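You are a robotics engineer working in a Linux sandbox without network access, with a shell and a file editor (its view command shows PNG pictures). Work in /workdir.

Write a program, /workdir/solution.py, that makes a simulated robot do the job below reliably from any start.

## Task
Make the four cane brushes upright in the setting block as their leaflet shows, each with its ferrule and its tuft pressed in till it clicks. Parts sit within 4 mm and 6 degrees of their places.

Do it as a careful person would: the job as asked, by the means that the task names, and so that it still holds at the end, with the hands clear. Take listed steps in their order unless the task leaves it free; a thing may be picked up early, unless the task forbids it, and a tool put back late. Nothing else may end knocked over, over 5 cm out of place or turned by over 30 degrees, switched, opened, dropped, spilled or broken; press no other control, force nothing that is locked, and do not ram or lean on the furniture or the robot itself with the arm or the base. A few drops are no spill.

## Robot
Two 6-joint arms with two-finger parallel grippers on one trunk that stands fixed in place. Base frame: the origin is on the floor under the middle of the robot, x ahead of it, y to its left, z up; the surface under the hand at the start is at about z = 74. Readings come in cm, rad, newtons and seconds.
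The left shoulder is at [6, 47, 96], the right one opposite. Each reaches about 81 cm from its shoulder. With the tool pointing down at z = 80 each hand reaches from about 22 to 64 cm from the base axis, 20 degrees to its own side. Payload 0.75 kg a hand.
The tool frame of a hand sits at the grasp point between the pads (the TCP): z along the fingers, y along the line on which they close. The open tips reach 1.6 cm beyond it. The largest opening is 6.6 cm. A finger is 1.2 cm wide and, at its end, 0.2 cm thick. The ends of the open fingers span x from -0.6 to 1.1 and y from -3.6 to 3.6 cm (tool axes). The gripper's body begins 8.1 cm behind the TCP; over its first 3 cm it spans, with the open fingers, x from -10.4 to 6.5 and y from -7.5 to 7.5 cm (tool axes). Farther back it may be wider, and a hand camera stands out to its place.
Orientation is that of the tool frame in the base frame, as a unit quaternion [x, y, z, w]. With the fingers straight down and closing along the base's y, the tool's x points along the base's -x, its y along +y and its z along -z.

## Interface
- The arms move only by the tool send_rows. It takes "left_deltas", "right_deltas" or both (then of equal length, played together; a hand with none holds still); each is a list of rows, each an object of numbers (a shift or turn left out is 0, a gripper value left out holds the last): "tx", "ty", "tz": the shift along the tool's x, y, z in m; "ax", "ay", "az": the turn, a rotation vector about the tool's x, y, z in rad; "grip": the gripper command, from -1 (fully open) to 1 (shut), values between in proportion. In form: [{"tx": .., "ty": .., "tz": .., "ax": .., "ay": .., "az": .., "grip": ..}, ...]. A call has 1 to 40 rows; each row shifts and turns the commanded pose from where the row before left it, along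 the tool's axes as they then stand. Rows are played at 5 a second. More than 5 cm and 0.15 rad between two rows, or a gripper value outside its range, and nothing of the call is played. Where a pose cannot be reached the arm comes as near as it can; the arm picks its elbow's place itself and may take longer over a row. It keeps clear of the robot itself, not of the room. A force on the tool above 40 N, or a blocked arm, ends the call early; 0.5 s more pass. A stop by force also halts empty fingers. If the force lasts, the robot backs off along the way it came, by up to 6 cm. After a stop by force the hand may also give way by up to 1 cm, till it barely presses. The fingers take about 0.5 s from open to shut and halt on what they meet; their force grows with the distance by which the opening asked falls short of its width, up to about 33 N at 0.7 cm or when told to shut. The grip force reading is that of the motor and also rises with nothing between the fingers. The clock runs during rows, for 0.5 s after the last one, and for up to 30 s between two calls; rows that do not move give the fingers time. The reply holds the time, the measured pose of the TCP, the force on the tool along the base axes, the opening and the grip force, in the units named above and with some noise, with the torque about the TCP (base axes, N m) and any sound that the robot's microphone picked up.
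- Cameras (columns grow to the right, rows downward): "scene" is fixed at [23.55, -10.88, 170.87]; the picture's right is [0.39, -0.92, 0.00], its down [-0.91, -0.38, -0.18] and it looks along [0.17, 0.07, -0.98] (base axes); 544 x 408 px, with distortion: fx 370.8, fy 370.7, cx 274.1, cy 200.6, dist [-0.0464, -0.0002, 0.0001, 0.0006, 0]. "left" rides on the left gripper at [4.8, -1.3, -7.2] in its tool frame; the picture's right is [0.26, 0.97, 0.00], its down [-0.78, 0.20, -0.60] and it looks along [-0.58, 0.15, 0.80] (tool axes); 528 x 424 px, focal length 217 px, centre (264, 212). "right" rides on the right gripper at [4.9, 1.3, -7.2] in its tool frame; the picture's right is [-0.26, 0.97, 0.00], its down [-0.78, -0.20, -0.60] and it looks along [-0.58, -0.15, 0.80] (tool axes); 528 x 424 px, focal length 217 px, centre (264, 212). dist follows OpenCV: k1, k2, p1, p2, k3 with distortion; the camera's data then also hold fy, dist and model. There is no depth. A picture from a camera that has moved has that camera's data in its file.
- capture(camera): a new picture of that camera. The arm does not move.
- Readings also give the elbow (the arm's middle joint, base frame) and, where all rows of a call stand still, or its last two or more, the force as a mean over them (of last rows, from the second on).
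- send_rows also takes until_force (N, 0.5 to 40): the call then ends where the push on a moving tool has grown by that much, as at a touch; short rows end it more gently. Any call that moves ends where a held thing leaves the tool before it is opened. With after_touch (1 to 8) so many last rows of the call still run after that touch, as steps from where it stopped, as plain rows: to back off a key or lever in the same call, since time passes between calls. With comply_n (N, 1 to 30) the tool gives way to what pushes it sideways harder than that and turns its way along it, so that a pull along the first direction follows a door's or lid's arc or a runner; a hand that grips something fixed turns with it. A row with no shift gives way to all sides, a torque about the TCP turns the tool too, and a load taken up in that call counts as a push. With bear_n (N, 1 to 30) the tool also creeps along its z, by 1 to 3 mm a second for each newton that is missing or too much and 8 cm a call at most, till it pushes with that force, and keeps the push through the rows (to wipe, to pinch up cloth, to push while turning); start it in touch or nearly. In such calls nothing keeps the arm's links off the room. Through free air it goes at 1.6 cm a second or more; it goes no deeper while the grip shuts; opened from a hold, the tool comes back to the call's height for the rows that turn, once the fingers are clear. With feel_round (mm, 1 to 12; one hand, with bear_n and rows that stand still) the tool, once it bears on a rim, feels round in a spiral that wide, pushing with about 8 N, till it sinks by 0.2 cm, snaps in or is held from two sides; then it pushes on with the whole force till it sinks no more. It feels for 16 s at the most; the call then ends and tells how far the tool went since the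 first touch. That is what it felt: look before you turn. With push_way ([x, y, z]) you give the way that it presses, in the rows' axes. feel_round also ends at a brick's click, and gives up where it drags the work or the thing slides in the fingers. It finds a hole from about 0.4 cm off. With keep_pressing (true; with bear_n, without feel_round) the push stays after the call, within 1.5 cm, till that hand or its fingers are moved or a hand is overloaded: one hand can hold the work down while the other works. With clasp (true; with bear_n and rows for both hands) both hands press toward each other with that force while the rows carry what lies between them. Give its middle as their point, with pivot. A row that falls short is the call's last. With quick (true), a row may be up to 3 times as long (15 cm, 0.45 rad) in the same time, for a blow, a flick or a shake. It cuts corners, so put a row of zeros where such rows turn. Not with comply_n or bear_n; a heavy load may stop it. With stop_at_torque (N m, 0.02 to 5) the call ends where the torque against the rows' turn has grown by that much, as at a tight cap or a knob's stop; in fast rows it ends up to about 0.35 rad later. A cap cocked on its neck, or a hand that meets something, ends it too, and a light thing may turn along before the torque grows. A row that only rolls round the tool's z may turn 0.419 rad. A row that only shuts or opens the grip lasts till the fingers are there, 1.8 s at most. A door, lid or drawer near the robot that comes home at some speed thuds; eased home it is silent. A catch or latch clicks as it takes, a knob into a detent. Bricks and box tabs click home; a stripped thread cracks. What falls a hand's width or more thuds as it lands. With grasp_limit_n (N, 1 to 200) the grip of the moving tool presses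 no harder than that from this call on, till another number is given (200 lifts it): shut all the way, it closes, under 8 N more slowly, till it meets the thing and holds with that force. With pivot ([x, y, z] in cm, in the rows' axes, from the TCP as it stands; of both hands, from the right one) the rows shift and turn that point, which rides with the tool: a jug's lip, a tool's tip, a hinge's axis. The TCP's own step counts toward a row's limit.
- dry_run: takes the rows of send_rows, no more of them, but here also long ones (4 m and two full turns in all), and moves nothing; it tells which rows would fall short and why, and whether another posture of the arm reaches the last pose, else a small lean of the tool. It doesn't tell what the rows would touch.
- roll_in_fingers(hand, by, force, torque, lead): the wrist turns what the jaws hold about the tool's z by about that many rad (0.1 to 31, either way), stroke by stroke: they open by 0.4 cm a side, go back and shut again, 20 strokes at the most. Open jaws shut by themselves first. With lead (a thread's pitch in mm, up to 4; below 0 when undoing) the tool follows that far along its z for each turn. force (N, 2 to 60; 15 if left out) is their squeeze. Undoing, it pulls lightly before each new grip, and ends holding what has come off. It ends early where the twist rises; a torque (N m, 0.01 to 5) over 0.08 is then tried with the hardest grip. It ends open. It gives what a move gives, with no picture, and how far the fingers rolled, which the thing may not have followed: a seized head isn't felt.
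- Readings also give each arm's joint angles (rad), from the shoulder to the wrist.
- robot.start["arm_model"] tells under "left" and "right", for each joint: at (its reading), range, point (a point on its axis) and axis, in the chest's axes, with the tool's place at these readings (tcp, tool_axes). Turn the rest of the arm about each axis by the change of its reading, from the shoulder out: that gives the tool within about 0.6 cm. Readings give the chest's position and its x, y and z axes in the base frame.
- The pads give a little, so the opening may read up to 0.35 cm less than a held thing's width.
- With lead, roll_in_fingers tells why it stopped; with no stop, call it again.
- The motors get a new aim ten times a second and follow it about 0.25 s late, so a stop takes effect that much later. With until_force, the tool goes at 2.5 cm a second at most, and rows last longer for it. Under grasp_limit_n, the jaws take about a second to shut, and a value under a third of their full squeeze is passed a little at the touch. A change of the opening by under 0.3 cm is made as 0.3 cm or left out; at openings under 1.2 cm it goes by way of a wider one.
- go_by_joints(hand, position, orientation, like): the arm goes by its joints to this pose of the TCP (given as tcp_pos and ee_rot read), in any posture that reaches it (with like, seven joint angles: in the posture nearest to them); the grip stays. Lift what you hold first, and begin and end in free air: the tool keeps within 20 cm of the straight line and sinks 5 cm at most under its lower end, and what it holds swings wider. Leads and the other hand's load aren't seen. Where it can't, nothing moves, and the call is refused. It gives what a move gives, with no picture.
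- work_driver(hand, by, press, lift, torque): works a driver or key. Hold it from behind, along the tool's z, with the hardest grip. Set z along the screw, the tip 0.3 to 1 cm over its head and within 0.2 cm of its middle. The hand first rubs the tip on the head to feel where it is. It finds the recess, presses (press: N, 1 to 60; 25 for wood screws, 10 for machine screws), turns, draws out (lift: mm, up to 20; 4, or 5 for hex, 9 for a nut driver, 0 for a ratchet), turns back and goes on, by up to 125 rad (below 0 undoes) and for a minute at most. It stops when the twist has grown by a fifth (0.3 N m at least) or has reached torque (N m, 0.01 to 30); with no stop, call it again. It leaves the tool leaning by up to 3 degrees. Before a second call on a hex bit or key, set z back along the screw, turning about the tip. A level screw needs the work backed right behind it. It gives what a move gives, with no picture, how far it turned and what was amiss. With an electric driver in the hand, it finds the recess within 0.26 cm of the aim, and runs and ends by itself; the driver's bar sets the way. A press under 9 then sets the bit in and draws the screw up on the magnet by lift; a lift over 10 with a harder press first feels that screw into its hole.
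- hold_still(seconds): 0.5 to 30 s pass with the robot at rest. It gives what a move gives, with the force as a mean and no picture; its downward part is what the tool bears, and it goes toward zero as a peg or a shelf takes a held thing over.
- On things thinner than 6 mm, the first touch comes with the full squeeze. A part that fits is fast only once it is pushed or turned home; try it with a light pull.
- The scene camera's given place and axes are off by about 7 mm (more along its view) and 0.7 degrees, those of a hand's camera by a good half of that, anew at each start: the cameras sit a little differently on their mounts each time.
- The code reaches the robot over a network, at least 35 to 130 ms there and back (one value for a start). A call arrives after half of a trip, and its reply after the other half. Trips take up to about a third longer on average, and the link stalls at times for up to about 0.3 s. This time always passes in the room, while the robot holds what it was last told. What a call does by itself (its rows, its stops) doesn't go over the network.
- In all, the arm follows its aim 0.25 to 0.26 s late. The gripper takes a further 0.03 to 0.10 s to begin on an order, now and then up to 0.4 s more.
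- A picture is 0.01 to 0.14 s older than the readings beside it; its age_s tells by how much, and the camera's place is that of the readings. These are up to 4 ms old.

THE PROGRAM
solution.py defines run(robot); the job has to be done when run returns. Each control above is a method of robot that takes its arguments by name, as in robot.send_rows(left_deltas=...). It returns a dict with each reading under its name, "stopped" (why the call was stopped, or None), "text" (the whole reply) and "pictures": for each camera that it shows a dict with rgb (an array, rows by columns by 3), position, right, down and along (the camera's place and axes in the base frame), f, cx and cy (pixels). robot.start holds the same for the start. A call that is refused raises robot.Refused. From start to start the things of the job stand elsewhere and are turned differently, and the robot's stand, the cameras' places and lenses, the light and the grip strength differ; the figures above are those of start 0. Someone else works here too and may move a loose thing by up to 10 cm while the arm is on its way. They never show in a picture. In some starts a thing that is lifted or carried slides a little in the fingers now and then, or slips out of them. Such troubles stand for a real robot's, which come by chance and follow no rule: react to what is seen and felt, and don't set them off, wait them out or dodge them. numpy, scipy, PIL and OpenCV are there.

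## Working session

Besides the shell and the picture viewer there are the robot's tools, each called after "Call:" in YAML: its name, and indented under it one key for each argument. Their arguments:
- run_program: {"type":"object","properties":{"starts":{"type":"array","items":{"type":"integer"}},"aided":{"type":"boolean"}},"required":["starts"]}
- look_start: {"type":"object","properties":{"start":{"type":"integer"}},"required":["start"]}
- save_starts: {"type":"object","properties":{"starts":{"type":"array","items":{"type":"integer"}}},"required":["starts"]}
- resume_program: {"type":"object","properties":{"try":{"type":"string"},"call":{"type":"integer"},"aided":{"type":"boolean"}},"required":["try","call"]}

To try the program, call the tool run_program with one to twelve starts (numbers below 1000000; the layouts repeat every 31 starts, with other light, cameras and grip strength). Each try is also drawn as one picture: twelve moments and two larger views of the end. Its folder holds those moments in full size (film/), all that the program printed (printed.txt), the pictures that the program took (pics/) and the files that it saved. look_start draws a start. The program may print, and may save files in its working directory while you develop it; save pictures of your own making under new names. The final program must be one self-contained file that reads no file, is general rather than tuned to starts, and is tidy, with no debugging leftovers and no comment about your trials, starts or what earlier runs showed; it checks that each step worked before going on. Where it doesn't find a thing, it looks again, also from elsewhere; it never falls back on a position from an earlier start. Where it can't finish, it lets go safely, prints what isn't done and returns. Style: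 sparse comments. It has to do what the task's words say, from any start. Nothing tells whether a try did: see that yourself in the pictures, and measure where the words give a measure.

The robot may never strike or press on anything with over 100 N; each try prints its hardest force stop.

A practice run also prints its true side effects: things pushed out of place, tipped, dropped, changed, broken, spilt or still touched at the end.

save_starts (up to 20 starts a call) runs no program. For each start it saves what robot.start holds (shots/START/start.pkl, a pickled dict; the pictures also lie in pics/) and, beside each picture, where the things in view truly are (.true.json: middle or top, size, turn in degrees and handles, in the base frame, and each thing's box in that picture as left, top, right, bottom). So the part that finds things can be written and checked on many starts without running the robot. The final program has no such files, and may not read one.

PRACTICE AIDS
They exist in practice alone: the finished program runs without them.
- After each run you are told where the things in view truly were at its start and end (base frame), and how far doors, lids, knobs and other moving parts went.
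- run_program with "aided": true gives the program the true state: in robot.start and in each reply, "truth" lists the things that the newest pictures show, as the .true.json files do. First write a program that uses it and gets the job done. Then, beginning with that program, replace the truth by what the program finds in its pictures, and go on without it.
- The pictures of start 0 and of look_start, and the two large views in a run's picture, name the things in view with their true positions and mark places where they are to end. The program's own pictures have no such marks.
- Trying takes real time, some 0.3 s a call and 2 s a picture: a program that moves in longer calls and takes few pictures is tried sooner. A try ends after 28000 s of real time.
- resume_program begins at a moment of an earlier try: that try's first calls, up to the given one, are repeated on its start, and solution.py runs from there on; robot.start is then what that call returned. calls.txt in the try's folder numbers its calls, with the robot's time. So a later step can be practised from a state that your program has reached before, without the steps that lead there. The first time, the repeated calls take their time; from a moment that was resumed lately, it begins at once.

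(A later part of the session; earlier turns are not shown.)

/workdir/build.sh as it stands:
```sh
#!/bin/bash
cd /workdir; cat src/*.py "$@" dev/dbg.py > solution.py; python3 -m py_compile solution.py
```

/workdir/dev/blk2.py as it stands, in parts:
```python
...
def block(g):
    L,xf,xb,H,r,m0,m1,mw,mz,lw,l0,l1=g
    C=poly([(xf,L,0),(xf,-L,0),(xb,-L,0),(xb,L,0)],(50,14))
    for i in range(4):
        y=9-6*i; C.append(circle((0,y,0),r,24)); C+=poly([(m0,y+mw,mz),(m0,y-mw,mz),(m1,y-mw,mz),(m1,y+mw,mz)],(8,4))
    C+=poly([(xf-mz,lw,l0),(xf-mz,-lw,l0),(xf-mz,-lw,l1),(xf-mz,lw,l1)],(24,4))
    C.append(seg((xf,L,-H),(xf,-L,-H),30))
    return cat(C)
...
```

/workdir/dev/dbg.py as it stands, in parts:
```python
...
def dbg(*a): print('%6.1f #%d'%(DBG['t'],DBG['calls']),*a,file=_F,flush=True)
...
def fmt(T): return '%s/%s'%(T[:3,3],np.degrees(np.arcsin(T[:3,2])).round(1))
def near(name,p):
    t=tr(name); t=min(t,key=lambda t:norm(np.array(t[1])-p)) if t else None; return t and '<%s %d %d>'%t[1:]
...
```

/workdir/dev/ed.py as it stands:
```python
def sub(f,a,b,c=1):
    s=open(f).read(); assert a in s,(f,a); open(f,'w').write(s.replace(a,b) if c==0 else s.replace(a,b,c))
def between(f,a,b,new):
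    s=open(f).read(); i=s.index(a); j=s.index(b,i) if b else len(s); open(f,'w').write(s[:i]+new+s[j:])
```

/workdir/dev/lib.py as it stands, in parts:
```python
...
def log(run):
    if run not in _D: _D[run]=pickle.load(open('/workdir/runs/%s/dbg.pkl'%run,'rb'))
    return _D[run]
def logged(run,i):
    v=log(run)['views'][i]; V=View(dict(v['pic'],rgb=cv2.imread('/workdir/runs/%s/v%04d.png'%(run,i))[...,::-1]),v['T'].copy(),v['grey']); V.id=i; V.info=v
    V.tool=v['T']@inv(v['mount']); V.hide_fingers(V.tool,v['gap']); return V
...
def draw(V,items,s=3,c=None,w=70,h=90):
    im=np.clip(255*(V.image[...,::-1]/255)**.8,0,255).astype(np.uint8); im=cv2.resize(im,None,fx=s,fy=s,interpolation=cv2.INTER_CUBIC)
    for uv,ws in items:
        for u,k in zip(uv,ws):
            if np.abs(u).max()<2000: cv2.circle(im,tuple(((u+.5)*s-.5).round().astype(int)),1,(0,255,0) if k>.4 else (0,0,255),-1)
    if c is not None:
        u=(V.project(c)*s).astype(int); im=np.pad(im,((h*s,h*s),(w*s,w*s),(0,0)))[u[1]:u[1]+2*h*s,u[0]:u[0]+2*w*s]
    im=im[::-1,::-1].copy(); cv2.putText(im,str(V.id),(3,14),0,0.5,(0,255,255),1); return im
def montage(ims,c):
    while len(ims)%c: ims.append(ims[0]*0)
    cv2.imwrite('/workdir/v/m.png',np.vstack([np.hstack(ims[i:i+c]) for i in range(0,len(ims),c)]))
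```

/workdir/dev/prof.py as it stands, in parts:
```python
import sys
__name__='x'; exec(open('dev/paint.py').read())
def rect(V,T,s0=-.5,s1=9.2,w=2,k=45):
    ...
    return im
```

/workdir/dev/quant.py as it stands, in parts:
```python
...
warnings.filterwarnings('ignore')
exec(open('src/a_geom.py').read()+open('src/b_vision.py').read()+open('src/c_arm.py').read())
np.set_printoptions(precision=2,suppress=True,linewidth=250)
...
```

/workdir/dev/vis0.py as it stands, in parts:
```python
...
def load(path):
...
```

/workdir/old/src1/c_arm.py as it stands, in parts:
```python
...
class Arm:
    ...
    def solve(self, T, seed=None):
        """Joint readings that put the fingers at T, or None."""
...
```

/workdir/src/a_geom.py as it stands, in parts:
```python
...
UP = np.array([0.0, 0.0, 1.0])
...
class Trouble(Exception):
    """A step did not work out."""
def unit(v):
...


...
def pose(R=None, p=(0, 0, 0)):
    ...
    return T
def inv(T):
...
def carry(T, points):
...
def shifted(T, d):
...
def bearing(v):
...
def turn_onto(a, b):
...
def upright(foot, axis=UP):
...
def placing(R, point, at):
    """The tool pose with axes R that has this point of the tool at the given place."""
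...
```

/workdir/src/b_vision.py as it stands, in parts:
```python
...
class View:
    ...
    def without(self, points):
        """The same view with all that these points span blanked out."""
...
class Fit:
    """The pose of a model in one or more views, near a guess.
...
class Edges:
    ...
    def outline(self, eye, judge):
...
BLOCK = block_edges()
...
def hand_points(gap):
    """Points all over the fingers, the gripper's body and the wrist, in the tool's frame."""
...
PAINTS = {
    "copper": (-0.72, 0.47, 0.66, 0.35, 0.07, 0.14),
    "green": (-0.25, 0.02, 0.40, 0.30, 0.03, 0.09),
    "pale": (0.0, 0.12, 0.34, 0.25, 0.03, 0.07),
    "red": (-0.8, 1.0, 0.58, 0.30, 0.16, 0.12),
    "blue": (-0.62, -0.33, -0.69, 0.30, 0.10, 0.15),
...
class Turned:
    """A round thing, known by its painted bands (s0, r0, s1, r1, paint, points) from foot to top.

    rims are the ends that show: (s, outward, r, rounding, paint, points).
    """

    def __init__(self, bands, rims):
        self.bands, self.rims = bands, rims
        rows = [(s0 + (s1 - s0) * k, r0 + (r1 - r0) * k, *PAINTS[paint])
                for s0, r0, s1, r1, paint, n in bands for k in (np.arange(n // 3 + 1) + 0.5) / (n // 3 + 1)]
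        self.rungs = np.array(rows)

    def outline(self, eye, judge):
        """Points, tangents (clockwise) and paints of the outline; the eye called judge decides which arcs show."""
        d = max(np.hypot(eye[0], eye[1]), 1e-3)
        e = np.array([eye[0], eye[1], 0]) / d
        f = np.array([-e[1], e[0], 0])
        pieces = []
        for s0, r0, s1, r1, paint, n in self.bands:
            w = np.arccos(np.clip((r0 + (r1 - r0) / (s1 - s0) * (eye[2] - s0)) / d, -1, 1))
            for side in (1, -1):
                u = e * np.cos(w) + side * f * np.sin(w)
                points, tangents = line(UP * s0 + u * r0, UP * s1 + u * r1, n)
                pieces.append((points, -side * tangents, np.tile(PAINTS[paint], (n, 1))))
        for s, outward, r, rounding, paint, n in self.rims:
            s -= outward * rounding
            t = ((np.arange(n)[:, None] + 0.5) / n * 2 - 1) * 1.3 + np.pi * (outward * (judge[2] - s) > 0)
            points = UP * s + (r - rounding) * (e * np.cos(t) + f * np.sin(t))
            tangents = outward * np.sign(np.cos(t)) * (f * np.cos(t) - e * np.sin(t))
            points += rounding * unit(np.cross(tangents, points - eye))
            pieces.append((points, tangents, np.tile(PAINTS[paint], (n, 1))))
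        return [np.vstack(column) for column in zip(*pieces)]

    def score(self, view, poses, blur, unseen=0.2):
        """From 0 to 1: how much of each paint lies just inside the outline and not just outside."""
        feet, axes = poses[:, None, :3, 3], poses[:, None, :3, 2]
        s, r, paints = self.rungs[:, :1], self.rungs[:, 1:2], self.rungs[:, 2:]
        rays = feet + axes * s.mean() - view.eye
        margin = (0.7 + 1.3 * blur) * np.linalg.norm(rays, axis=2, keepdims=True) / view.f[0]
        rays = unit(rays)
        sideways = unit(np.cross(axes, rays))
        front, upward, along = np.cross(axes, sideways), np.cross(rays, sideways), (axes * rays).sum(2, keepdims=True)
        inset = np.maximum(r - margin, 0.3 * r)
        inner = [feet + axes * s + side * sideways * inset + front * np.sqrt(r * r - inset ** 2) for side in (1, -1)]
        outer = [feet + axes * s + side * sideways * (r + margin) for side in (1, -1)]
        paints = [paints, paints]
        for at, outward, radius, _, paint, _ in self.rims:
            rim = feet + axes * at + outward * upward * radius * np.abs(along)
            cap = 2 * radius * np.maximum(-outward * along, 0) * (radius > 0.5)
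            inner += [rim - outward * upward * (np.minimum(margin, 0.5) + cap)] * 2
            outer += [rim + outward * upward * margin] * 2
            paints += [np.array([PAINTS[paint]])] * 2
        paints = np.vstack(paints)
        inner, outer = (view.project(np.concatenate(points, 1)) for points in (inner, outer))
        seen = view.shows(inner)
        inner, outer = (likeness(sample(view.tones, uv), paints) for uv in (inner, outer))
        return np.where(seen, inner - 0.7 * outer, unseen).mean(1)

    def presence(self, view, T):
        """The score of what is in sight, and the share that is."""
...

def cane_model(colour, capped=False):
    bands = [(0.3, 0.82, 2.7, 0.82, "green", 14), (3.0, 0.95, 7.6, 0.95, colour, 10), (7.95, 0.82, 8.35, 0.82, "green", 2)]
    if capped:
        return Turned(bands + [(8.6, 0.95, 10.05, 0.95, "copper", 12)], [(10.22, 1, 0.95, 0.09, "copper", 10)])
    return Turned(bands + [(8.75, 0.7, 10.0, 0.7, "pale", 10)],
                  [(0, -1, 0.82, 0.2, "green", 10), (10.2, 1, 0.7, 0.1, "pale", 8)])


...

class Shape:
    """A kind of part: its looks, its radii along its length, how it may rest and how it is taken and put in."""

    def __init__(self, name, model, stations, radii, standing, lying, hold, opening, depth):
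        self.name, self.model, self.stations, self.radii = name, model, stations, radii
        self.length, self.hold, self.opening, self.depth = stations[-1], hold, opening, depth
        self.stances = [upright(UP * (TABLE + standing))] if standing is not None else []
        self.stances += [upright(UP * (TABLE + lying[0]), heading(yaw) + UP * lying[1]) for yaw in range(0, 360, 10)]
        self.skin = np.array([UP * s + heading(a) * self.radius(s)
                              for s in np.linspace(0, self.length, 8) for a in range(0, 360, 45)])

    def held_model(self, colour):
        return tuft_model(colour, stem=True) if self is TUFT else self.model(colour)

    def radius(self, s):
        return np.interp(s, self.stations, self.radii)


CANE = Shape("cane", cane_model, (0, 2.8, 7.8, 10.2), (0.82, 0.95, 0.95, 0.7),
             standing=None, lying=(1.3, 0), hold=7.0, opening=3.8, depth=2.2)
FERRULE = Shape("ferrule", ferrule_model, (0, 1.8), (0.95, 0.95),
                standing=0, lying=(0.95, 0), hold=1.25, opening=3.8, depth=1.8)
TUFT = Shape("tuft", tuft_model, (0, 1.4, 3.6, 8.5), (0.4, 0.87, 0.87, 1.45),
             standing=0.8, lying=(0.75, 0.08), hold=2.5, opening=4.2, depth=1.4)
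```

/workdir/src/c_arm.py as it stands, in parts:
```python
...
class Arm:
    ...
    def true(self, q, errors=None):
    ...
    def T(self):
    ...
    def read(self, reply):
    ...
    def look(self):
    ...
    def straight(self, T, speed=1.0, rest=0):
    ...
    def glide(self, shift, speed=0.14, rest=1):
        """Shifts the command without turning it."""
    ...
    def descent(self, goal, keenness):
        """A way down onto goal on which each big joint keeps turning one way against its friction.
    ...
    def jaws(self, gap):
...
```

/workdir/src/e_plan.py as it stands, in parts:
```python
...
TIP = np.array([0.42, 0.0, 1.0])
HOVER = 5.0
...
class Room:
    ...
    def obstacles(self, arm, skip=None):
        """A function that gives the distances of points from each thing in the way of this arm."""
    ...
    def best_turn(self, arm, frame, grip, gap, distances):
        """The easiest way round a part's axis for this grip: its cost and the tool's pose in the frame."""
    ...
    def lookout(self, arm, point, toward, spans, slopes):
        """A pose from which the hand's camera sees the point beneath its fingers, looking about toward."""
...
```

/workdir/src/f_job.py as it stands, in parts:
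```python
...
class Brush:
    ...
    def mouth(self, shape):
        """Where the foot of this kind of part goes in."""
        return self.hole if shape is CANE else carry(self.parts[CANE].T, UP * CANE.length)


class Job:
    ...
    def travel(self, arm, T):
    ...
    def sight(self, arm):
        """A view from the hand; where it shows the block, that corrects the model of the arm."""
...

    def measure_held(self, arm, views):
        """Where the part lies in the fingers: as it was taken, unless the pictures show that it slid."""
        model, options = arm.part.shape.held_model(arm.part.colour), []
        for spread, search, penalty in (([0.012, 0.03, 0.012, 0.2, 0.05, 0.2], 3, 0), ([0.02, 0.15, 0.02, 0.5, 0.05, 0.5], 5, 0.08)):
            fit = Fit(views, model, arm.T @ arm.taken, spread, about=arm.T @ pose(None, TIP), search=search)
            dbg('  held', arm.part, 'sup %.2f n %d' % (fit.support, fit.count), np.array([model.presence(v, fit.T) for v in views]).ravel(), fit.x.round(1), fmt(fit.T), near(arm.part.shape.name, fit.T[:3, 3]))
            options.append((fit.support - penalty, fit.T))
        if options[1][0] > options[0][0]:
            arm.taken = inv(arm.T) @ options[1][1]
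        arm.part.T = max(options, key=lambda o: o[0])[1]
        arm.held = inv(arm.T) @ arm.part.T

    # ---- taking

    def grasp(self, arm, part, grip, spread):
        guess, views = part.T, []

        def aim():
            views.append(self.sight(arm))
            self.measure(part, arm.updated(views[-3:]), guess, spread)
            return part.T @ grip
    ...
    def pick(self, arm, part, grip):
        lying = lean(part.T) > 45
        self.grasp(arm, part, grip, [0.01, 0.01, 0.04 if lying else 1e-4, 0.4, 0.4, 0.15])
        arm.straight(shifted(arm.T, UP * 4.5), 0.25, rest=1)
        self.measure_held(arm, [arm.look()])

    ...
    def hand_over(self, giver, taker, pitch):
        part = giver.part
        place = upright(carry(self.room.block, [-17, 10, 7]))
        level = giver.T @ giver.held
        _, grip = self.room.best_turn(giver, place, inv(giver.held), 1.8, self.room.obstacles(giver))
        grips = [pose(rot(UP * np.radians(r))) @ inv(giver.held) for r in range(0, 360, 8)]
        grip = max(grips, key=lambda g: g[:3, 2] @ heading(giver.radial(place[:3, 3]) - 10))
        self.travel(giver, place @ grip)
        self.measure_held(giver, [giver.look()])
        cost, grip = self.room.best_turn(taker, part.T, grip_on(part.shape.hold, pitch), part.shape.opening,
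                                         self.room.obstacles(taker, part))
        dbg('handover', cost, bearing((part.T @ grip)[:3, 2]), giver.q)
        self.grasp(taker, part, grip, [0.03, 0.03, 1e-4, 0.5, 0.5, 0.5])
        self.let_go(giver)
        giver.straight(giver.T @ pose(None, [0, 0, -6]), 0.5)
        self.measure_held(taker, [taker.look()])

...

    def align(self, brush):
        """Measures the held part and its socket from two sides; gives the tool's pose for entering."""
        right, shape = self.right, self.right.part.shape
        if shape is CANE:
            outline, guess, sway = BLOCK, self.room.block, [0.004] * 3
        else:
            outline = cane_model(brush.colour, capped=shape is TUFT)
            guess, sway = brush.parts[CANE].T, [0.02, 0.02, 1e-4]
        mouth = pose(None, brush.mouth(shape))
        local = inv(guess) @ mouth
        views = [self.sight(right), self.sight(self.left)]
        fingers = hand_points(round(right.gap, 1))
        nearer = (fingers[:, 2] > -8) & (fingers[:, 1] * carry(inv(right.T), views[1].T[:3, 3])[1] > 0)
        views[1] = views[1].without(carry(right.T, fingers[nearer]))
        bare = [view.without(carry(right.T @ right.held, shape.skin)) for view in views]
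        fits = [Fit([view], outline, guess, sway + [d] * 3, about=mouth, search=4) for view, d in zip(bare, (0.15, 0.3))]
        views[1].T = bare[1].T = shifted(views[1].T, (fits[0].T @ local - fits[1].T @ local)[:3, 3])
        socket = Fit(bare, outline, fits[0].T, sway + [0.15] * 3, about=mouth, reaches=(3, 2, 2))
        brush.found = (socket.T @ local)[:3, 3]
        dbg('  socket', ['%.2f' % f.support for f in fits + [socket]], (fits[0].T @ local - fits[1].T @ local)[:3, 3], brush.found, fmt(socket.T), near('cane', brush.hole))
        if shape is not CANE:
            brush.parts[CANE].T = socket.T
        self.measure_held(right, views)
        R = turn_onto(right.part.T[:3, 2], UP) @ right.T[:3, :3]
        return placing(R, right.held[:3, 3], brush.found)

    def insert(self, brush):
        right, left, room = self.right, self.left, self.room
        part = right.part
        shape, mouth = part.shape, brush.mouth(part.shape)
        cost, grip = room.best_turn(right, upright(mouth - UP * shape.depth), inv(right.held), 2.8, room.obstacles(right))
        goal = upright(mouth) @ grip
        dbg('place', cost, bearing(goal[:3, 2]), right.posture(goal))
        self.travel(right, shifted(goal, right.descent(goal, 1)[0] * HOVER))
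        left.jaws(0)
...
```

Call:
run_program:
  starts: [1,4]
  aided: true

```text
start 1: the program ran to its end; ended at 123 s after 110 calls; force stops 0; side effects: none; picture: runs/021_start1/film.png
truly, at the start (base frame, cm): red-bound cane middle [54.2, 15.3, 75.5], turned 168.0 degrees; copper ferrule middle [53.2, -8.9, 74.9], turned -62.0 degrees; blue-bound cane middle [45.3, 17.4, 75.5], turned 168.0 degrees; copper ferrule middle [44.2, -1.6, 74.9], turned -86.0 degrees; black-bound cane middle [58.7, 14.3, 75.5], turned 168.0 degrees; copper ferrule middle [43.7, -6.0, 74.9], turned -92.0 degrees; white-bound cane middle [49.7, 16.4, 75.5], turned 168.0 degrees; copper ferrule middle [53.5, -18.0, 74.9], turned -64.0 degrees; flax tuft middle [47.5, -28.2, 79.0], turned -80.0 degrees; iris leaf tuft middle [37.2, -30.1, 79.0], turned -80.0 degrees; pine needle tuft middle [52.6, -27.3, 79.0], turned -80.0 degrees; coconut fibre tuft middle [42.4, -29.1, 79.0], turned -80.0 degrees; tuft holder middle [44.9, -28.7, 75.1], turned -80.0 degrees; black thumb nut middle [45.2, -46.1, 74.8], turned -90.0 degrees; cane rest middle [51.8, 15.9, 74.6], turned -103.0 degrees; black thumb nut middle [50.8, -46.1, 74.8], turned -90.0 degrees
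truly, at the end (base frame, cm): red-bound cane middle [54.2, 15.3, 75.5], turned 168.0 degrees; blue-bound cane middle [45.3, 17.4, 75.5], turned 168.0 degrees; copper ferrule middle [44.2, -1.6, 74.9], turned -86.0 degrees; black-bound cane middle [58.7, 14.3, 75.5], turned 168.0 degrees; copper ferrule middle [43.7, -6.0, 74.9], turned -92.0 degrees; white-bound cane middle [49.7, 16.4, 75.5], turned 168.0 degrees; flax tuft middle [47.5, -28.2, 79.0], turned -80.0 degrees; pine needle tuft middle [52.6, -27.3, 79.0], turned -80.0 degrees; coconut fibre tuft middle [42.4, -29.1, 79.0], turned -80.0 degrees; cane brush leaflet middle [81.2, -12.7, 87.3], turned -99.0 degrees; cane rest middle [51.8, 15.9, 74.6], turned -103.0 degrees; tuft holder middle [44.9, -28.7, 75.1], turned -80.0 degrees

start 4: the program ran to its end; ended at 121 s after 110 calls; force stops 0; side effects: none; picture: runs/021_start4/film.png
truly, at the start (base frame, cm): red-bound cane middle [53.6, 15.1, 75.5], turned 176.0 degrees; copper ferrule middle [43.3, -4.4, 74.9], turned -77.0 degrees; blue-bound cane middle [44.4, 15.8, 75.5], turned 176.0 degrees; copper ferrule middle [51.9, -11.6, 74.9], turned -111.0 degrees; black-bound cane middle [58.2, 14.7, 75.5], turned 176.0 degrees; copper ferrule middle [48.4, -7.5, 74.9], turned -87.0 degrees; white-bound cane middle [49.0, 15.4, 75.5], turned 176.0 degrees; copper ferrule middle [42.4, -11.8, 74.9], turned -110.0 degrees; flax tuft middle [51.4, -26.5, 79.0], turned -107.0 degrees; iris leaf tuft middle [41.4, -23.5, 79.0], turned -107.0 degrees; pine needle tuft middle [56.4, -28.0, 79.0], turned -107.0 degrees; coconut fibre tuft middle [46.4, -25.0, 79.0], turned -107.0 degrees; tuft holder middle [48.9, -25.7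, 75.1], turned -107.0 degrees; black thumb nut middle [45.2, -46.1, 74.8], turned -90.0 degrees; black thumb nut middle [50.8, -46.1, 74.8], turned -90.0 degrees; cane rest middle [51.1, 15.3, 74.6], turned -95.0 degrees
truly, at the end (base frame, cm): red-bound cane middle [53.6, 15.1, 75.5], turned 176.0 degrees; copper ferrule middle [43.3, -4.4, 74.9], turned -77.0 degrees; blue-bound cane middle [44.4, 15.8, 75.5], turned 176.0 degrees; black-bound cane middle [58.2, 14.7, 75.5], turned 176.0 degrees; copper ferrule middle [48.4, -7.5, 74.9], turned -87.0 degrees; white-bound cane middle [49.0, 15.4, 75.5], turned 176.0 degrees; copper ferrule middle [42.4, -11.8, 74.9], turned -110.0 degrees; flax tuft middle [51.4, -26.5, 79.0], turned -107.0 degrees; iris leaf tuft middle [41.4, -23.5, 79.0], turned -107.0 degrees; pine needle tuft middle [56.4, -28.0, 79.0], turned -107.0 degrees; coconut fibre tuft middle [46.4, -25.0, 79.0], turned -107.0 degrees; cane brush leaflet middle [77.7, -3.8, 87.3], turned -86.0 degrees; cane rest middle [51.1, 15.3, 74.6], turned -95.0 degrees; tuft holder middle [48.9, -25.7, 75.1], turned -107.0 degrees; black thumb nut middle [50.8, -46.1, 74.8], turned -90.0 degrees
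```

```bash
cd /workdir && cat runs/021_start*/dbg.txt | cut -c1-200
```

```text
   8.5 #4 centre [-0.59  1.24 -0.09  2.43  0.47  2.95]
  19.1 #13 joint 0 1 [0.6 0.9 0.6 0.8 1.2 2.5 2.7 3.5 5.1] others [ 5.1 -0.7  0.2 -0.4  0.9  7.5]
  29.9 #22 joint 0 -1 [-0.4 -0.4 -0.6 -1.3 -3.1 -4.2 -5.2 -6.5 -8. ] others [-8.   0.1 -1.8 10.6 -3.8 -5. ]
  31.0 #23 centre [ 0.35 -0.92  0.96 13.87  5.95 -6.87]
  45.2 #35 joint 2 2 [-1.4  5.4  5.7  5.1  5.2  5.6  5.1  5.7  5.8  9.9 12.8 13.1] others [ 0.2  0.6 13.1  8.6  3.7 -5.7]
  59.6 #47 joint 2 -2 [ -6.3 -16.5 -15.3 -15.8 -19.6 -21.4 -22.5 -23.3 -23.3 -31.1 -31.8 -36.9] others [ -0.8   0.8 -36.9  17.8   3.2 -19.6]
  60.7 #48 centre [ -0.03  -0.13  -9.45  11.47   5.32 -13.12]
  71.4 #57 joint 4 1.5 [ 3.5  6.9  8.9  9.9 11.7 11.  18.2  8.6 13. ] others [-0.2  1.2 -8.9  9.4 13.  -8.3]
  82.0 #66 joint 4 -1.5 [-11.2  -9.1 -10.8  -9.   -9.2 -15.9 -16.7 -16.1 -14.8] others [ -0.5  -0.6  -4.6   2.1 -14.8   0.7]
  83.2 #67 centre [ 0.16  0.08 -0.43 -5.27 -1.36  2.14]
  92.6 #75 joint 3 1.5 [ 4.3 11.7 -2.2  6.8  1.7  2.7  6.9 12.1] others [ 0.3 -1.4 -0.6 12.1  0.2  6.8]
 102.0 #83 joint 3 -1.5 [ -6.9 -14.2  -6.7 -10.4 -16.9 -24.3 -20.9 -19.1] others [  0.4   0.2  -2.2 -19.1  -3.4   6.9]
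 113.2 #97 shoulder 1 [ 0.1  0.1  0.3  0.6  1.3  1.3  2.   2.5  3.   9.6 10.3 11.7 13.8] others [  0.6  13.8   2.2 -11.5  -4.3  14.4]
 123.3 #110 shoulder -1 [ -0.3  -0.6  -0.2  -1.4  -3.1  -5.1  -6.9  -7.9  -8.8  -7.9 -13.  -14.7 -15.5] others [  0.2 -15.5  -2.   14.2   5.   -9.6]
 123.3 #110 [ 0.79  0.79  1.14 -0.96  0.51  1.26] [[-42.4   -3.27 -15.29  -5.91   1.19   0.01]
 [ 53.77  -3.27 -15.29   1.99 -19.03  -0.01]
 [  0.   -68.   -42.57  -7.54  -5.96   0.01]]
   8.4 #4 centre [ 0.3   0.32 -0.48  8.09  1.8  -5.88]
  19.1 #13 joint 0 1 [-0.3  0.1  0.2  0.7  0.6  3.1  3.5  5.7  5.9] others [ 5.9 -1.   1.3 -5.4 -7.9  6.2]
  29.5 #22 joint 0 -1 [-0.  -0.1 -1.9 -2.3 -2.3 -3.6 -4.1 -4.4 -5.4] others [-5.4 -0.5  0.7 -2.6 -7.2  3.2]
  30.7 #23 centre [ 0.27  0.06 -0.44  0.83 -0.37  0.97]
  44.5 #35 joint 2 2 [-0.4  2.6  3.8  3.9 13.  19.  19.7 19.9 18.7 22.2 23.1 23.5] others [ 0.3  0.2 23.5  4.3  0.8 -0.4]
  58.6 #47 joint 2 -2 [ -6.2  -8.1 -12.2 -14.  -14.7 -14.8 -18.9 -21.9 -26.8 -28.  -28.  -28.7] others [  0.7   0.4 -28.7   0.3   1.9  -0. ]
  59.8 #48 centre [-0.18 -0.04 -0.78 12.37  6.77 -7.49]
  70.3 #57 joint 4 1.5 [ 1.9  6.6  8.5 10.9 14.5  5.5  2.9 11.   8.6] others [-0.1  0.2  3.6 -6.6  8.6  5.4]
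  80.7 #66 joint 4 -1.5 [ -8.8  -7.1  -5.   -3.5 -10.6  -8.9 -13.9 -16.8 -22.9] others [ -0.4   0.2  -1.6   4.9 -22.9  -6.8]
  81.8 #67 centre [ 0.13 -0.03 -0.58  3.44 -2.96 -1.96]
  91.2 #75 joint 3 1.5 [11.3 -0.6 11.  12.7 26.6 27.8 10.7 15.7] others [-0.6 -0.1 -1.3 15.7  1.3 -3.6]
 100.4 #83 joint 3 -1.5 [  7.4  10.8   5.1  11.1  -9.4  -8.8 -11.6  -9.9] others [-1.1  0.5  0.4 -9.9 -9.  -3.5]
 111.3 #97 shoulder 1 [-0.   0.   1.1  2.5  6.8 10.9 11.  13.8 16.1 17.4 22.  22.4 26.9] others [-0.7 26.9 -0.6 -2.5 -3.5  6.5]
 121.2 #110 shoulder -1 [-0.7 -0.7 -1.  -0.8 -0.9 -1.3 -1.9 -2.1 -2.6 -2.9 -5.8 -7.2 -8.2] others [ -1.   -8.2  -2.7  20.1  -4.9 -16.8]
 121.2 #110 [ 0.79  0.81  1.18 -0.95  0.45  1.23] [[-42.92  -5.24 -16.84  -5.6    1.77  -0.  ]
 [ 52.84  -5.25 -16.9    1.55 -18.96  -0.01]
 [  0.   -67.7  -41.91  -6.53  -6.04  -0.01]]
```

```bash
cd /workdir && cat > /tmp/e.py <<'E'
exec(open('dev/ed.py').read())
b='src/b_vision.py'
sub(b,'''    rims are the ends that show: (s, outward, r, rounding, paint, points).
    """

    def __init__(self, bands, rims):
        self.bands, self.rims = bands, rims''','''    rims are the ends that show: (s, outward, r, rounding, paint, points). bore is the radius of
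    a dark opening in the top; its near edge then stands in for the top's outline.
    """

    def __init__(self, bands, rims, bore=0):
        self.bands, self.rims, self.bore = bands, rims, bore''')
sub(b,'''            s -= outward * rounding
            t = ((np.arange(n)[:, None] + 0.5) / n * 2 - 1) * 1.3 + np.pi * (outward * (judge[2] - s) > 0)
''','''            t = ((np.arange(n)[:, None] + 0.5) / n * 2 - 1) * 1.3
            if self.bore and outward > 0 and judge[2] > s:
                r, rounding, t = self.bore, 0, 0.8 * t
            elif outward * (judge[2] - s) > 0:
                t += np.pi
            s -= outward * rounding
''')
E
python3 /tmp/e.py; cat > /tmp/a.py <<'E'
exec(open('dev/prof.py').read())
M=Turned([(8.75,0.7,10.0,0.7,'pale',14)],[(10.2,1,0.7,0.1,'pale',8)],bore=0.43)
ims=[]
for run,ids,hole in (('019_start4',(140,145,149),(59.29,.36)),('019_start1',(151,156,160),(61.2,1.9))):
    Vs=[logged(run,i) for i in ids]
    s=Fit(Vs,M,upright([*hole,74.6]),[.003,.003,1e-4,.5,.3,.3],about=pose(None,[*hole,84.8]),search=4)
    print(s.support,fmt(s.T@pose(None,UP*10.2)))
    for V in Vs:
        s1=Fit([V],M,s.T,[.003,.003,1e-4,.1,.1,.1],about=pose(None,[*hole,84.8])); print('  ',s1.support,fmt(s1.T@pose(None,UP*10.2)))
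    for V in Vs[1:]:
        im=rect(V,s.T,4.5,12.9,1.5,110); ims.append(im)
montage(ims,4)
E
python3 /tmp/a.py
```

```text
0.6208143322368389 [59.32  0.45 84.91]/[ 0.  -0.1]
   0.9111425059439647 [59.39  0.46 84.83]/[ 0.  -0.1]
   0.6790161833789389 [59.28  0.45 84.93]/[ 0.  -0.1]
   0.5719581426795891 [59.34  0.45 84.9 ]/[ 0.  -0.1]
0.5143363507045895 [60.93  1.93 85.14]/[0. 0.]
   0.8695945999658483 [60.84  1.91 84.98]/[-0.  0.]
   0.7896336510842645 [60.84  1.92 84.92]/[-0.  0.]
   0.3507011020717515 [60.98  1.94 85.26]/[0. 0.]
```

View /workdir/v/m.png

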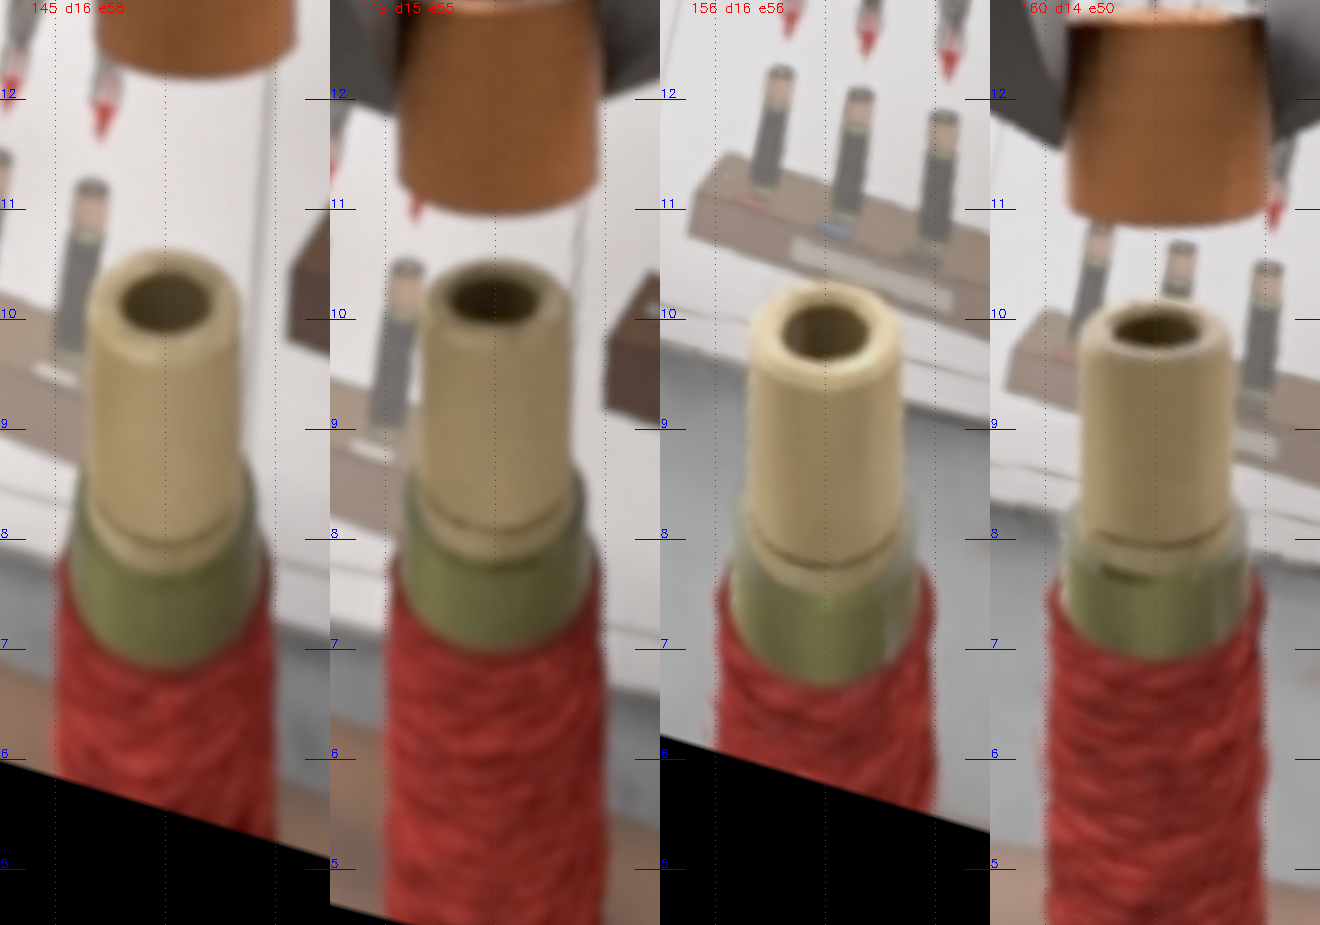

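```bash
cd /workdir && python3 - <<'E'
import json,glob
for f in sorted(glob.glob('shots/1/pics/*scene*.true.json')):
    d=json.load(open(f)); 
    for t in (d if isinstance(d,list) else d.get('things',d)): print(t.get('name'),t.get('size'))
E
cat > /tmp/e.py <<'E'
exec(open('dev/ed.py').read())
b='src/b_vision.py'
sub(b,'''        paints = np.vstack(paints)
        inner, outer = (view''','''        for side in (1, 1, -1, -1) if self.bore else ():
            top = feet + axes * self.rims[-1][0]
            inner.append(top + side * sideways * 0.4 * self.bore)
            outer.append(top + side * sideways * (self.bore + 0.15))
            paints.append(np.array([PAINTS["bore"]]))
        paints = np.vstack(paints)
        inner, outer = (view''')
sub(b,'''    "flax":''','''    "bore": (-1.3, 0.15, 0.35, 0.30, 0.12, 0.20),
    "flax":''')
E
python3 /tmp/e.py; cat > /tmp/a.py <<'E'
exec(open('dev/lib.py').read())
M=Turned([(6.4,1.0,7.5,1.0,'red',3),(7.95, 0.83, 8.35, 0.83, "green", 2),(8.7,0.69,10.0,0.69,'pale',14)],[(10.2,1,0.69,0.1,'pale',8)],bore=0.41)
H=Turned([(0.12,.92,.9,.92,'copper',10)],[(0,-1,.92,.07,'copper',14),(1.8,1,.92,.07,'copper',8)],bore=0.76)
ims=[]
for run,ids,hole in (('019_start4',(140,145,149,156),(59.29,.36)),('019_start1',(151,156,160,170),(61.2,1.9))):
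  for side in (0,1):
    F={f['id']:f for f in log(run)['fits'] if f['k'][0]=='Turned' and f['k'][1]<50}
    for i in ids:
        R=logged(run,i); V=logged(run,i+side); g=upright([*hole,74.6])
        if i==ids[0]: h=inv(R.tool)@F[i]['guess']
        if side:
            fingers=hand_points(1.7); nearer=(fingers[:,2]>-8)&(fingers[:,1]*carry(inv(R.tool),V.eye)[1]>0); V=V.without(carry(R.tool,fingers[nearer]))
        f=Fit([V],H,R.tool@h,[.012,.02,.012,.35,.15+.2*side,.35],about=R.tool@pose(None,TIP),search=4)
        B=V.without(carry(f.T,FERRULE.skin))
        s=Fit([B],M,g,[.01,.01,1e-4,.4,.4,.25],about=pose(None,[*hole,84.8]),search=4)
        print(V.id,'held %.2f'%f.support,fmt(f.T),(inv(R.tool)@f.T)[:3,3],'socket %.2f'%s.support,fmt(s.T@pose(None,UP*10.2)),[(t['centre'],t['tilt']) for t in V.info['truth'] if t['centre'][2]>79.5 and 'leaf' not in t['name']])
        ims.append(draw(V,[(f.traces[0],f.weight),(s.traces[0],s.weight)],3,(f.T[:3,3]+np.array([*hole,85.]))/2,38,80))
montage(ims,8)
E
python3 /tmp/a.py
```

```text
red-bound cane [1.9, 1.9, 10.2]
copper ferrule [1.9, 1.9, 1.8]
blue-bound cane [1.9, 1.9, 10.2]
copper ferrule [1.9, 1.9, 1.8]
black-bound cane [1.9, 1.9, 10.2]
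copper ferrule [1.9, 1.9, 1.8]
white-bound cane [1.9, 1.9, 10.2]
copper ferrule [1.9, 1.9, 1.8]
flax tuft [2.8, 2.8, 8.5]
iris leaf tuft [2.8, 2.8, 8.5]
pine needle tuft [2.8, 2.8, 8.5]
coconut fibre tuft [2.8, 2.8, 8.5]
tuft holder [4.4, 21.0, 2.2]
black thumb nut [2.4, 2.4, 1.6]
cane rest [10.0, 19.0, 1.2]
black thumb nut [2.4, 2.4, 1.6]
140 held 0.81 [59.68 -0.29 90.07]/[-0.1 -0.5] [ 1.5  -0.    1.58] socket 0.95 [59.36  0.45 84.85]/[-0.   0.1] [([60.7, 1.1, 79.7], 0), ([61.0, 0.3, 90.8], 1)]
145 held 0.79 [59.48  0.21 87.24]/[2.2 0.5] [ 1.51 -0.    1.57] socket 0.58 [59.16  0.4  85.01]/[ 0.1 -0.3] [([60.7, 1.1, 79.7], 0), ([60.8, 0.8, 88.0], 3)]
149 held 0.82 [59.44  0.45 85.98]/[1.9 0.4] [1.51 0.   1.56] socket 0.62 [59.39  0.45 84.87]/[ 0.  -0.2] [([60.7, 1.1, 79.7], 0), ([60.8, 1.1, 86.7], 3)]
156 held 0.73 [59.58  0.59 84.9 ]/[0.6 0.6] [1.52 0.   1.55] socket 0.60 [59.7   0.61 84.8 ]/[-0.1  0.4] [([60.8, 1.1, 79.7], 2), ([60.9, 1.2, 85.7], 2)]
141 held 0.91 [59.78 -0.33 89.84]/[ 0.9 -0.2] [ 1.62 -0.08  1.78] socket 0.65 [59.52  0.49 84.8 ]/[0.1 0.1] [([60.7, 1.1, 79.7], 0), ([61.0, 0.3, 90.8], 1)]
146 held 0.73 [59.38  0.29 87.15]/[2.2 0.5] [1.6  0.11 1.58] socket 0.68 [59.39  0.28 84.76]/[0.2 0.1] [([60.7, 1.1, 79.7], 0), ([60.8, 0.8, 88.0], 3)]
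150 held 0.92 [59.37  0.42 85.89]/[2.3 0.5] [ 1.62 -0.    1.56] socket 0.68 [59.39  0.27 84.78]/[0.1 0.1] [([60.7, 1.1, 79.7], 0), ([60.8, 1.1, 86.7], 3)]
157 held 0.72 [59.4   0.88 84.86]/[1.8 0.9] [1.59 0.34 1.54] socket 0.53 [59.57  0.54 84.63]/[0.8 0.3] [([60.8, 1.1, 79.7], 2), ([60.9, 1.2, 85.7], 2)]
151 held 0.73 [62.4   1.88 89.79]/[-0.6  0. ] [ 1.34 -0.08  1.98] socket 0.86 [60.79  1.91 85.  ]/[0.  0.1] [([60.7, 1.0, 79.7], 0), ([61.7, 0.9, 90.7], 3)]
156 held 0.62 [61.4   1.73 87.96]/[7.9 1.7] [ 1.44 -0.03  1.75] socket 0.71 [60.77  1.91 84.96]/[-0. -0.] [([60.7, 1.0, 79.7], 0), ([61.1, 0.8, 88.9], 5)]
160 held 0.62 [61.13  1.86 85.88]/[7.8 1.5] [ 1.39 -0.02  1.86] socket 0.57 [61.11  1.96 84.78]/[-0.1  0.1] [([60.7, 1.0, 79.7], 0), ([60.7, 0.9, 86.8], 5)]
170 held 0.58 [61.28  2.24 84.72]/[6.5 1.1] [ 1.52 -0.02  1.79] socket 0.58 [60.88  1.98 84.8 ]/[-0.1  0.1] [([60.8, 1.0, 79.7], 1), ([61.0, 1.3, 85.7], 3)]
152 held 0.74 [62.03  1.81 89.82]/[-0.2 -0.2] [ 1.52 -0.05  1.65] socket 0.59 [61.32  1.23 84.84]/[-0.3 -0.1] [([60.7, 1.0, 79.7], 0), ([61.7, 0.9, 90.7], 3)]
157 held 0.62 [61.36  1.56 87.94]/[7.4 1.4] [ 1.5  -0.19  1.69] socket 0.65 [61.25  1.22 84.83]/[-0.2 -0.1] [([60.7, 1.0, 79.7], 0), ([61.1, 0.8, 88.9], 5)]
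161 held 0.71 [60.92  1.66 85.84]/[8.1 1.7] [ 1.58 -0.16  1.69] socket 0.70 [61.27  1.2  84.58]/[-0.5 -0.2] [([60.7, 1.0, 79.7], 0), ([60.7, 0.9, 86.8], 5)]
171 held 0.74 [61.28  2.07 84.72]/[6. 1.] [ 1.54 -0.19  1.75] socket 0.66 [61.42  1.49 84.51]/[0.6 0.3] [([60.8, 1.0, 79.7], 1), ([61.0, 1.3, 85.7], 3)]
```

View /workdir/v/m.png

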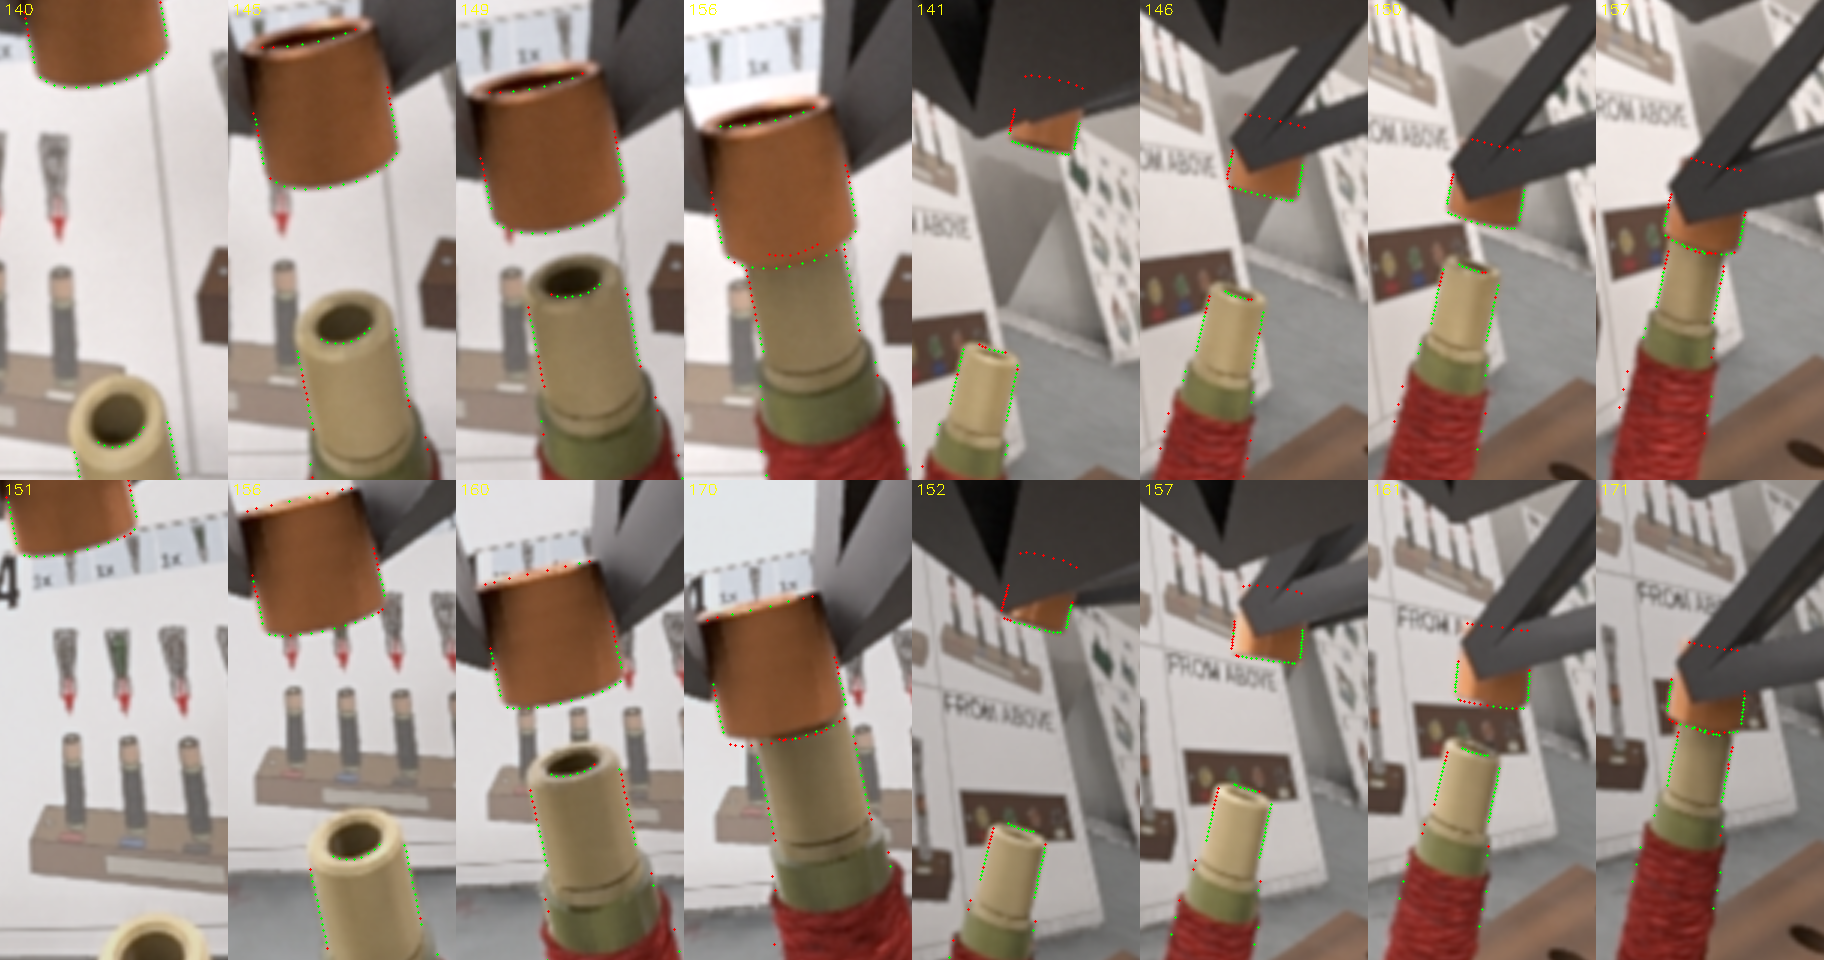

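```bash
cd /workdir && cat > /tmp/e.py <<'E'
exec(open('dev/ed.py').read())
b='src/b_vision.py'
between(b,'def cane_model','class Shape','''def cane_model(colour, held=False):
    return Turned([(0.3, 0.82, 2.7, 0.82, "green", 14), (3.0, 0.97, 7.6, 0.97, colour, 10),
                   (7.95, 0.82, 8.35, 0.82, "green", 2), (8.75, 0.7, 10.0, 0.7, "pale", 10)],
                  [(0, -1, 0.82, 0.2, "green", 10), (10.2, 1, 0.7, 0.1, "pale", 8)])


def ferrule_model(colour, held=False):
    rims = [(0, -1, 0.94, 0.08, "copper", 14), (1.8, 1, 0.94, 0.08, "copper", 8)]
    return Turned([(0.12, 0.94, 0.9 if held else 1.65, 0.94, "copper", 12)], rims, bore=0.77 * held)


def tuft_model(colour, held=False):
    bands = [(1.6, 0.86, 3.3, 0.86, "collar", 8), (3.8, 0.78, 7.0, 1.28, colour, 16)]
    rims = [(1.4, -1, 0.86, 0.2, "collar", 8), (3.45, -1, 0.72, 0, colour, 10)]
    if held:
        return Turned([(0.2, 0.38, 1.1, 0.38, "stem", 20)] + bands, rims + [(0, -1, 0.36, 0.15, "stem", 8)])
    return Turned(bands, rims)


def socket_model(colour, capped):
    """The top of a cane that stands in the block."""
    bands = [(5.5, 0.98, 7.5, 0.98, colour, 4), (7.95, 0.83, 8.3, 0.83, "green", 2)]
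    top = (8.6, 0.94, 10.0, 0.94, "copper", 14) if capped else (8.7, 0.7, 10.0, 0.7, "pale", 14)
    return Turned(bands + [top], [(10.2, 1, top[1], 0.1, "pale", 8)], bore=0.41)


''')
between(b,'    def held_model','    def radius','')
f='src/f_job.py'
between(f,'    def measure_held','    # ---- taking','''    def fit_held(self, arm, view, doubt):
        """Where a view shows the part in the fingers: about as it was taken, unless it has slid."""
        model, about = arm.part.shape.model(arm.part.colour, held=True), arm.T @ pose(None, TIP)
        fits = [Fit([view], model, arm.T @ arm.taken, [0.01, tilt, 0.01, shift, doubt, shift], about=about, search=4)
                for tilt, shift in ((0.015, 0.2 + doubt), (0.15, 0.5 + doubt))]
        for fit in fits:
            dbg('  held', arm.part, 'sup %.2f n %d' % (fit.support, fit.count), np.array(model.presence(view, fit.T)), (inv(arm.T) @ fit.T)[:3, 3], fmt(fit.T), near(arm.part.shape.name, fit.T[:3, 3]))
        slid = fits[1].support > fits[0].support + 0.15
        return fits[slid].T

    def measure_held(self, arm, view):
        arm.part.T = self.fit_held(arm, view, 0.06)
        arm.held = inv(arm.T) @ arm.part.T

''')
sub(f,'[arm.look()])','arm.look())'); sub(f,'[giver.look()])','giver.look())'); sub(f,'[taker.look()])','taker.look())')
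between(f,'    def align','    def insert','''    def align(self, brush):
        """Measures the held part and its socket from two sides; gives the tool's pose for entering."""
        right, shape = self.right, self.right.part.shape
        if shape is CANE:
            model, guess, sway = BLOCK, self.room.block, [0.004] * 3
        else:
            model, guess, sway = socket_model(brush.colour, shape is TUFT), upright(brush.hole - UP * CANE.depth), [0.015, 0.015, 1e-4]
        mouth = carry(inv(guess), brush.mouth(shape))
        own, other = self.sight(right), self.sight(self.left)
        fingers = hand_points(round(right.gap, 1))
        nearer = (fingers[:, 2] > -8) & (fingers[:, 1] * carry(inv(right.T), other.eye)[1] > 0)
        other = other.without(carry(right.T, fingers[nearer]))
        self.measure_held(right, own)
        parts, mouths = [right.part.T, self.fit_held(right, other, 0.25)], []
        for view, T in zip((own, other), parts):
            fit = Fit([view.without(carry(T, shape.skin))], model, guess, sway + [0.4, 0.4, 0.2],
                      about=pose(None, brush.mouth(shape)), search=4)
            mouths.append(carry(fit.T, mouth))
            dbg('  socket %.2f' % fit.support, mouths[-1], fmt(fit.T), near('cane', brush.hole))
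        ray, across = unit(mouths[0] - own.eye), unit(np.cross(UP, mouths[1] - other.eye))
        beside = (parts[1][:3, 3] - other.eye) @ across
        brush.found = own.eye + ray * ((parts[0][:3, 3] - own.eye) @ across - beside) / (ray @ across)
        dbg('  found', brush.found, 'offset', parts[0][:3, 3] - brush.found)
        R = turn_onto(right.part.T[:3, 2], UP) @ right.T[:3, :3]
        return placing(R, right.held[:3, 3], brush.found)

''')
sub(f,'else carry(self.parts[CANE].T, UP * CANE.length)','else self.hole + UP * (CANE.length - CANE.depth)')
E
python3 /tmp/e.py; cat > dev/x1.py <<'E'
def insert(self, brush):
    right, left, room = self.right, self.left, self.room
    part = right.part
    if part.shape is CANE: return _insert(self,brush)
    shape, mouth = part.shape, brush.mouth(part.shape)
    cost, grip = room.best_turn(right, upright(mouth - UP * shape.depth), inv(right.held), 2.8, room.obstacles(right))
    goal = upright(mouth) @ grip
    self.travel(right, shifted(goal, right.descent(goal, 1)[0] * HOVER))
    left.jaws(0)
    self.travel(left, room.lookout(left, mouth + UP, bearing(goal[:3, 2]) - 90, (15, 18, 22, 26), (16, 24, 32)))
    goal=self.align(brush)
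    for trial in range(14):
        way, progress = right.descent(goal, 1)
        right.straight(shifted(goal, way * 3.5), 0.4); right.straight(shifted(goal, way * 2.2), 0.2)
        trace=[]
        for height in (1.5,1.0,0.7,0.45,0.2,-0.05,-0.3,-0.55,-0.8):
            foot=right.held[:3,3]
            step = carry(goal, foot) + way * height - carry(right.T, foot)
            if height<0.1: step=way*-0.25
            right.glide(np.linalg.solve(progress, np.maximum(progress @ step, 0)))
            if height==1.0: goal=self.align(brush)
            at=carry(right.T, right.held[:3,3]) - brush.found
            trace.append(at)
        dbg('TRIAL',' '.join('%s'%(t*100).round().astype(int) for t in trace[2:]),right.reply['right_ft_force'][2])
        f0=brush.found
        if at[2]>-0.35: self.align(brush)
        brush.found=f0
        right.straight(shifted(right.T, UP * 2), 0.2)
    raise Trouble('end')
_insert=Job.insert; Job.insert=insert
E
./build.sh dev/aided.py dev/x1.py
```

```text
(no output)
```

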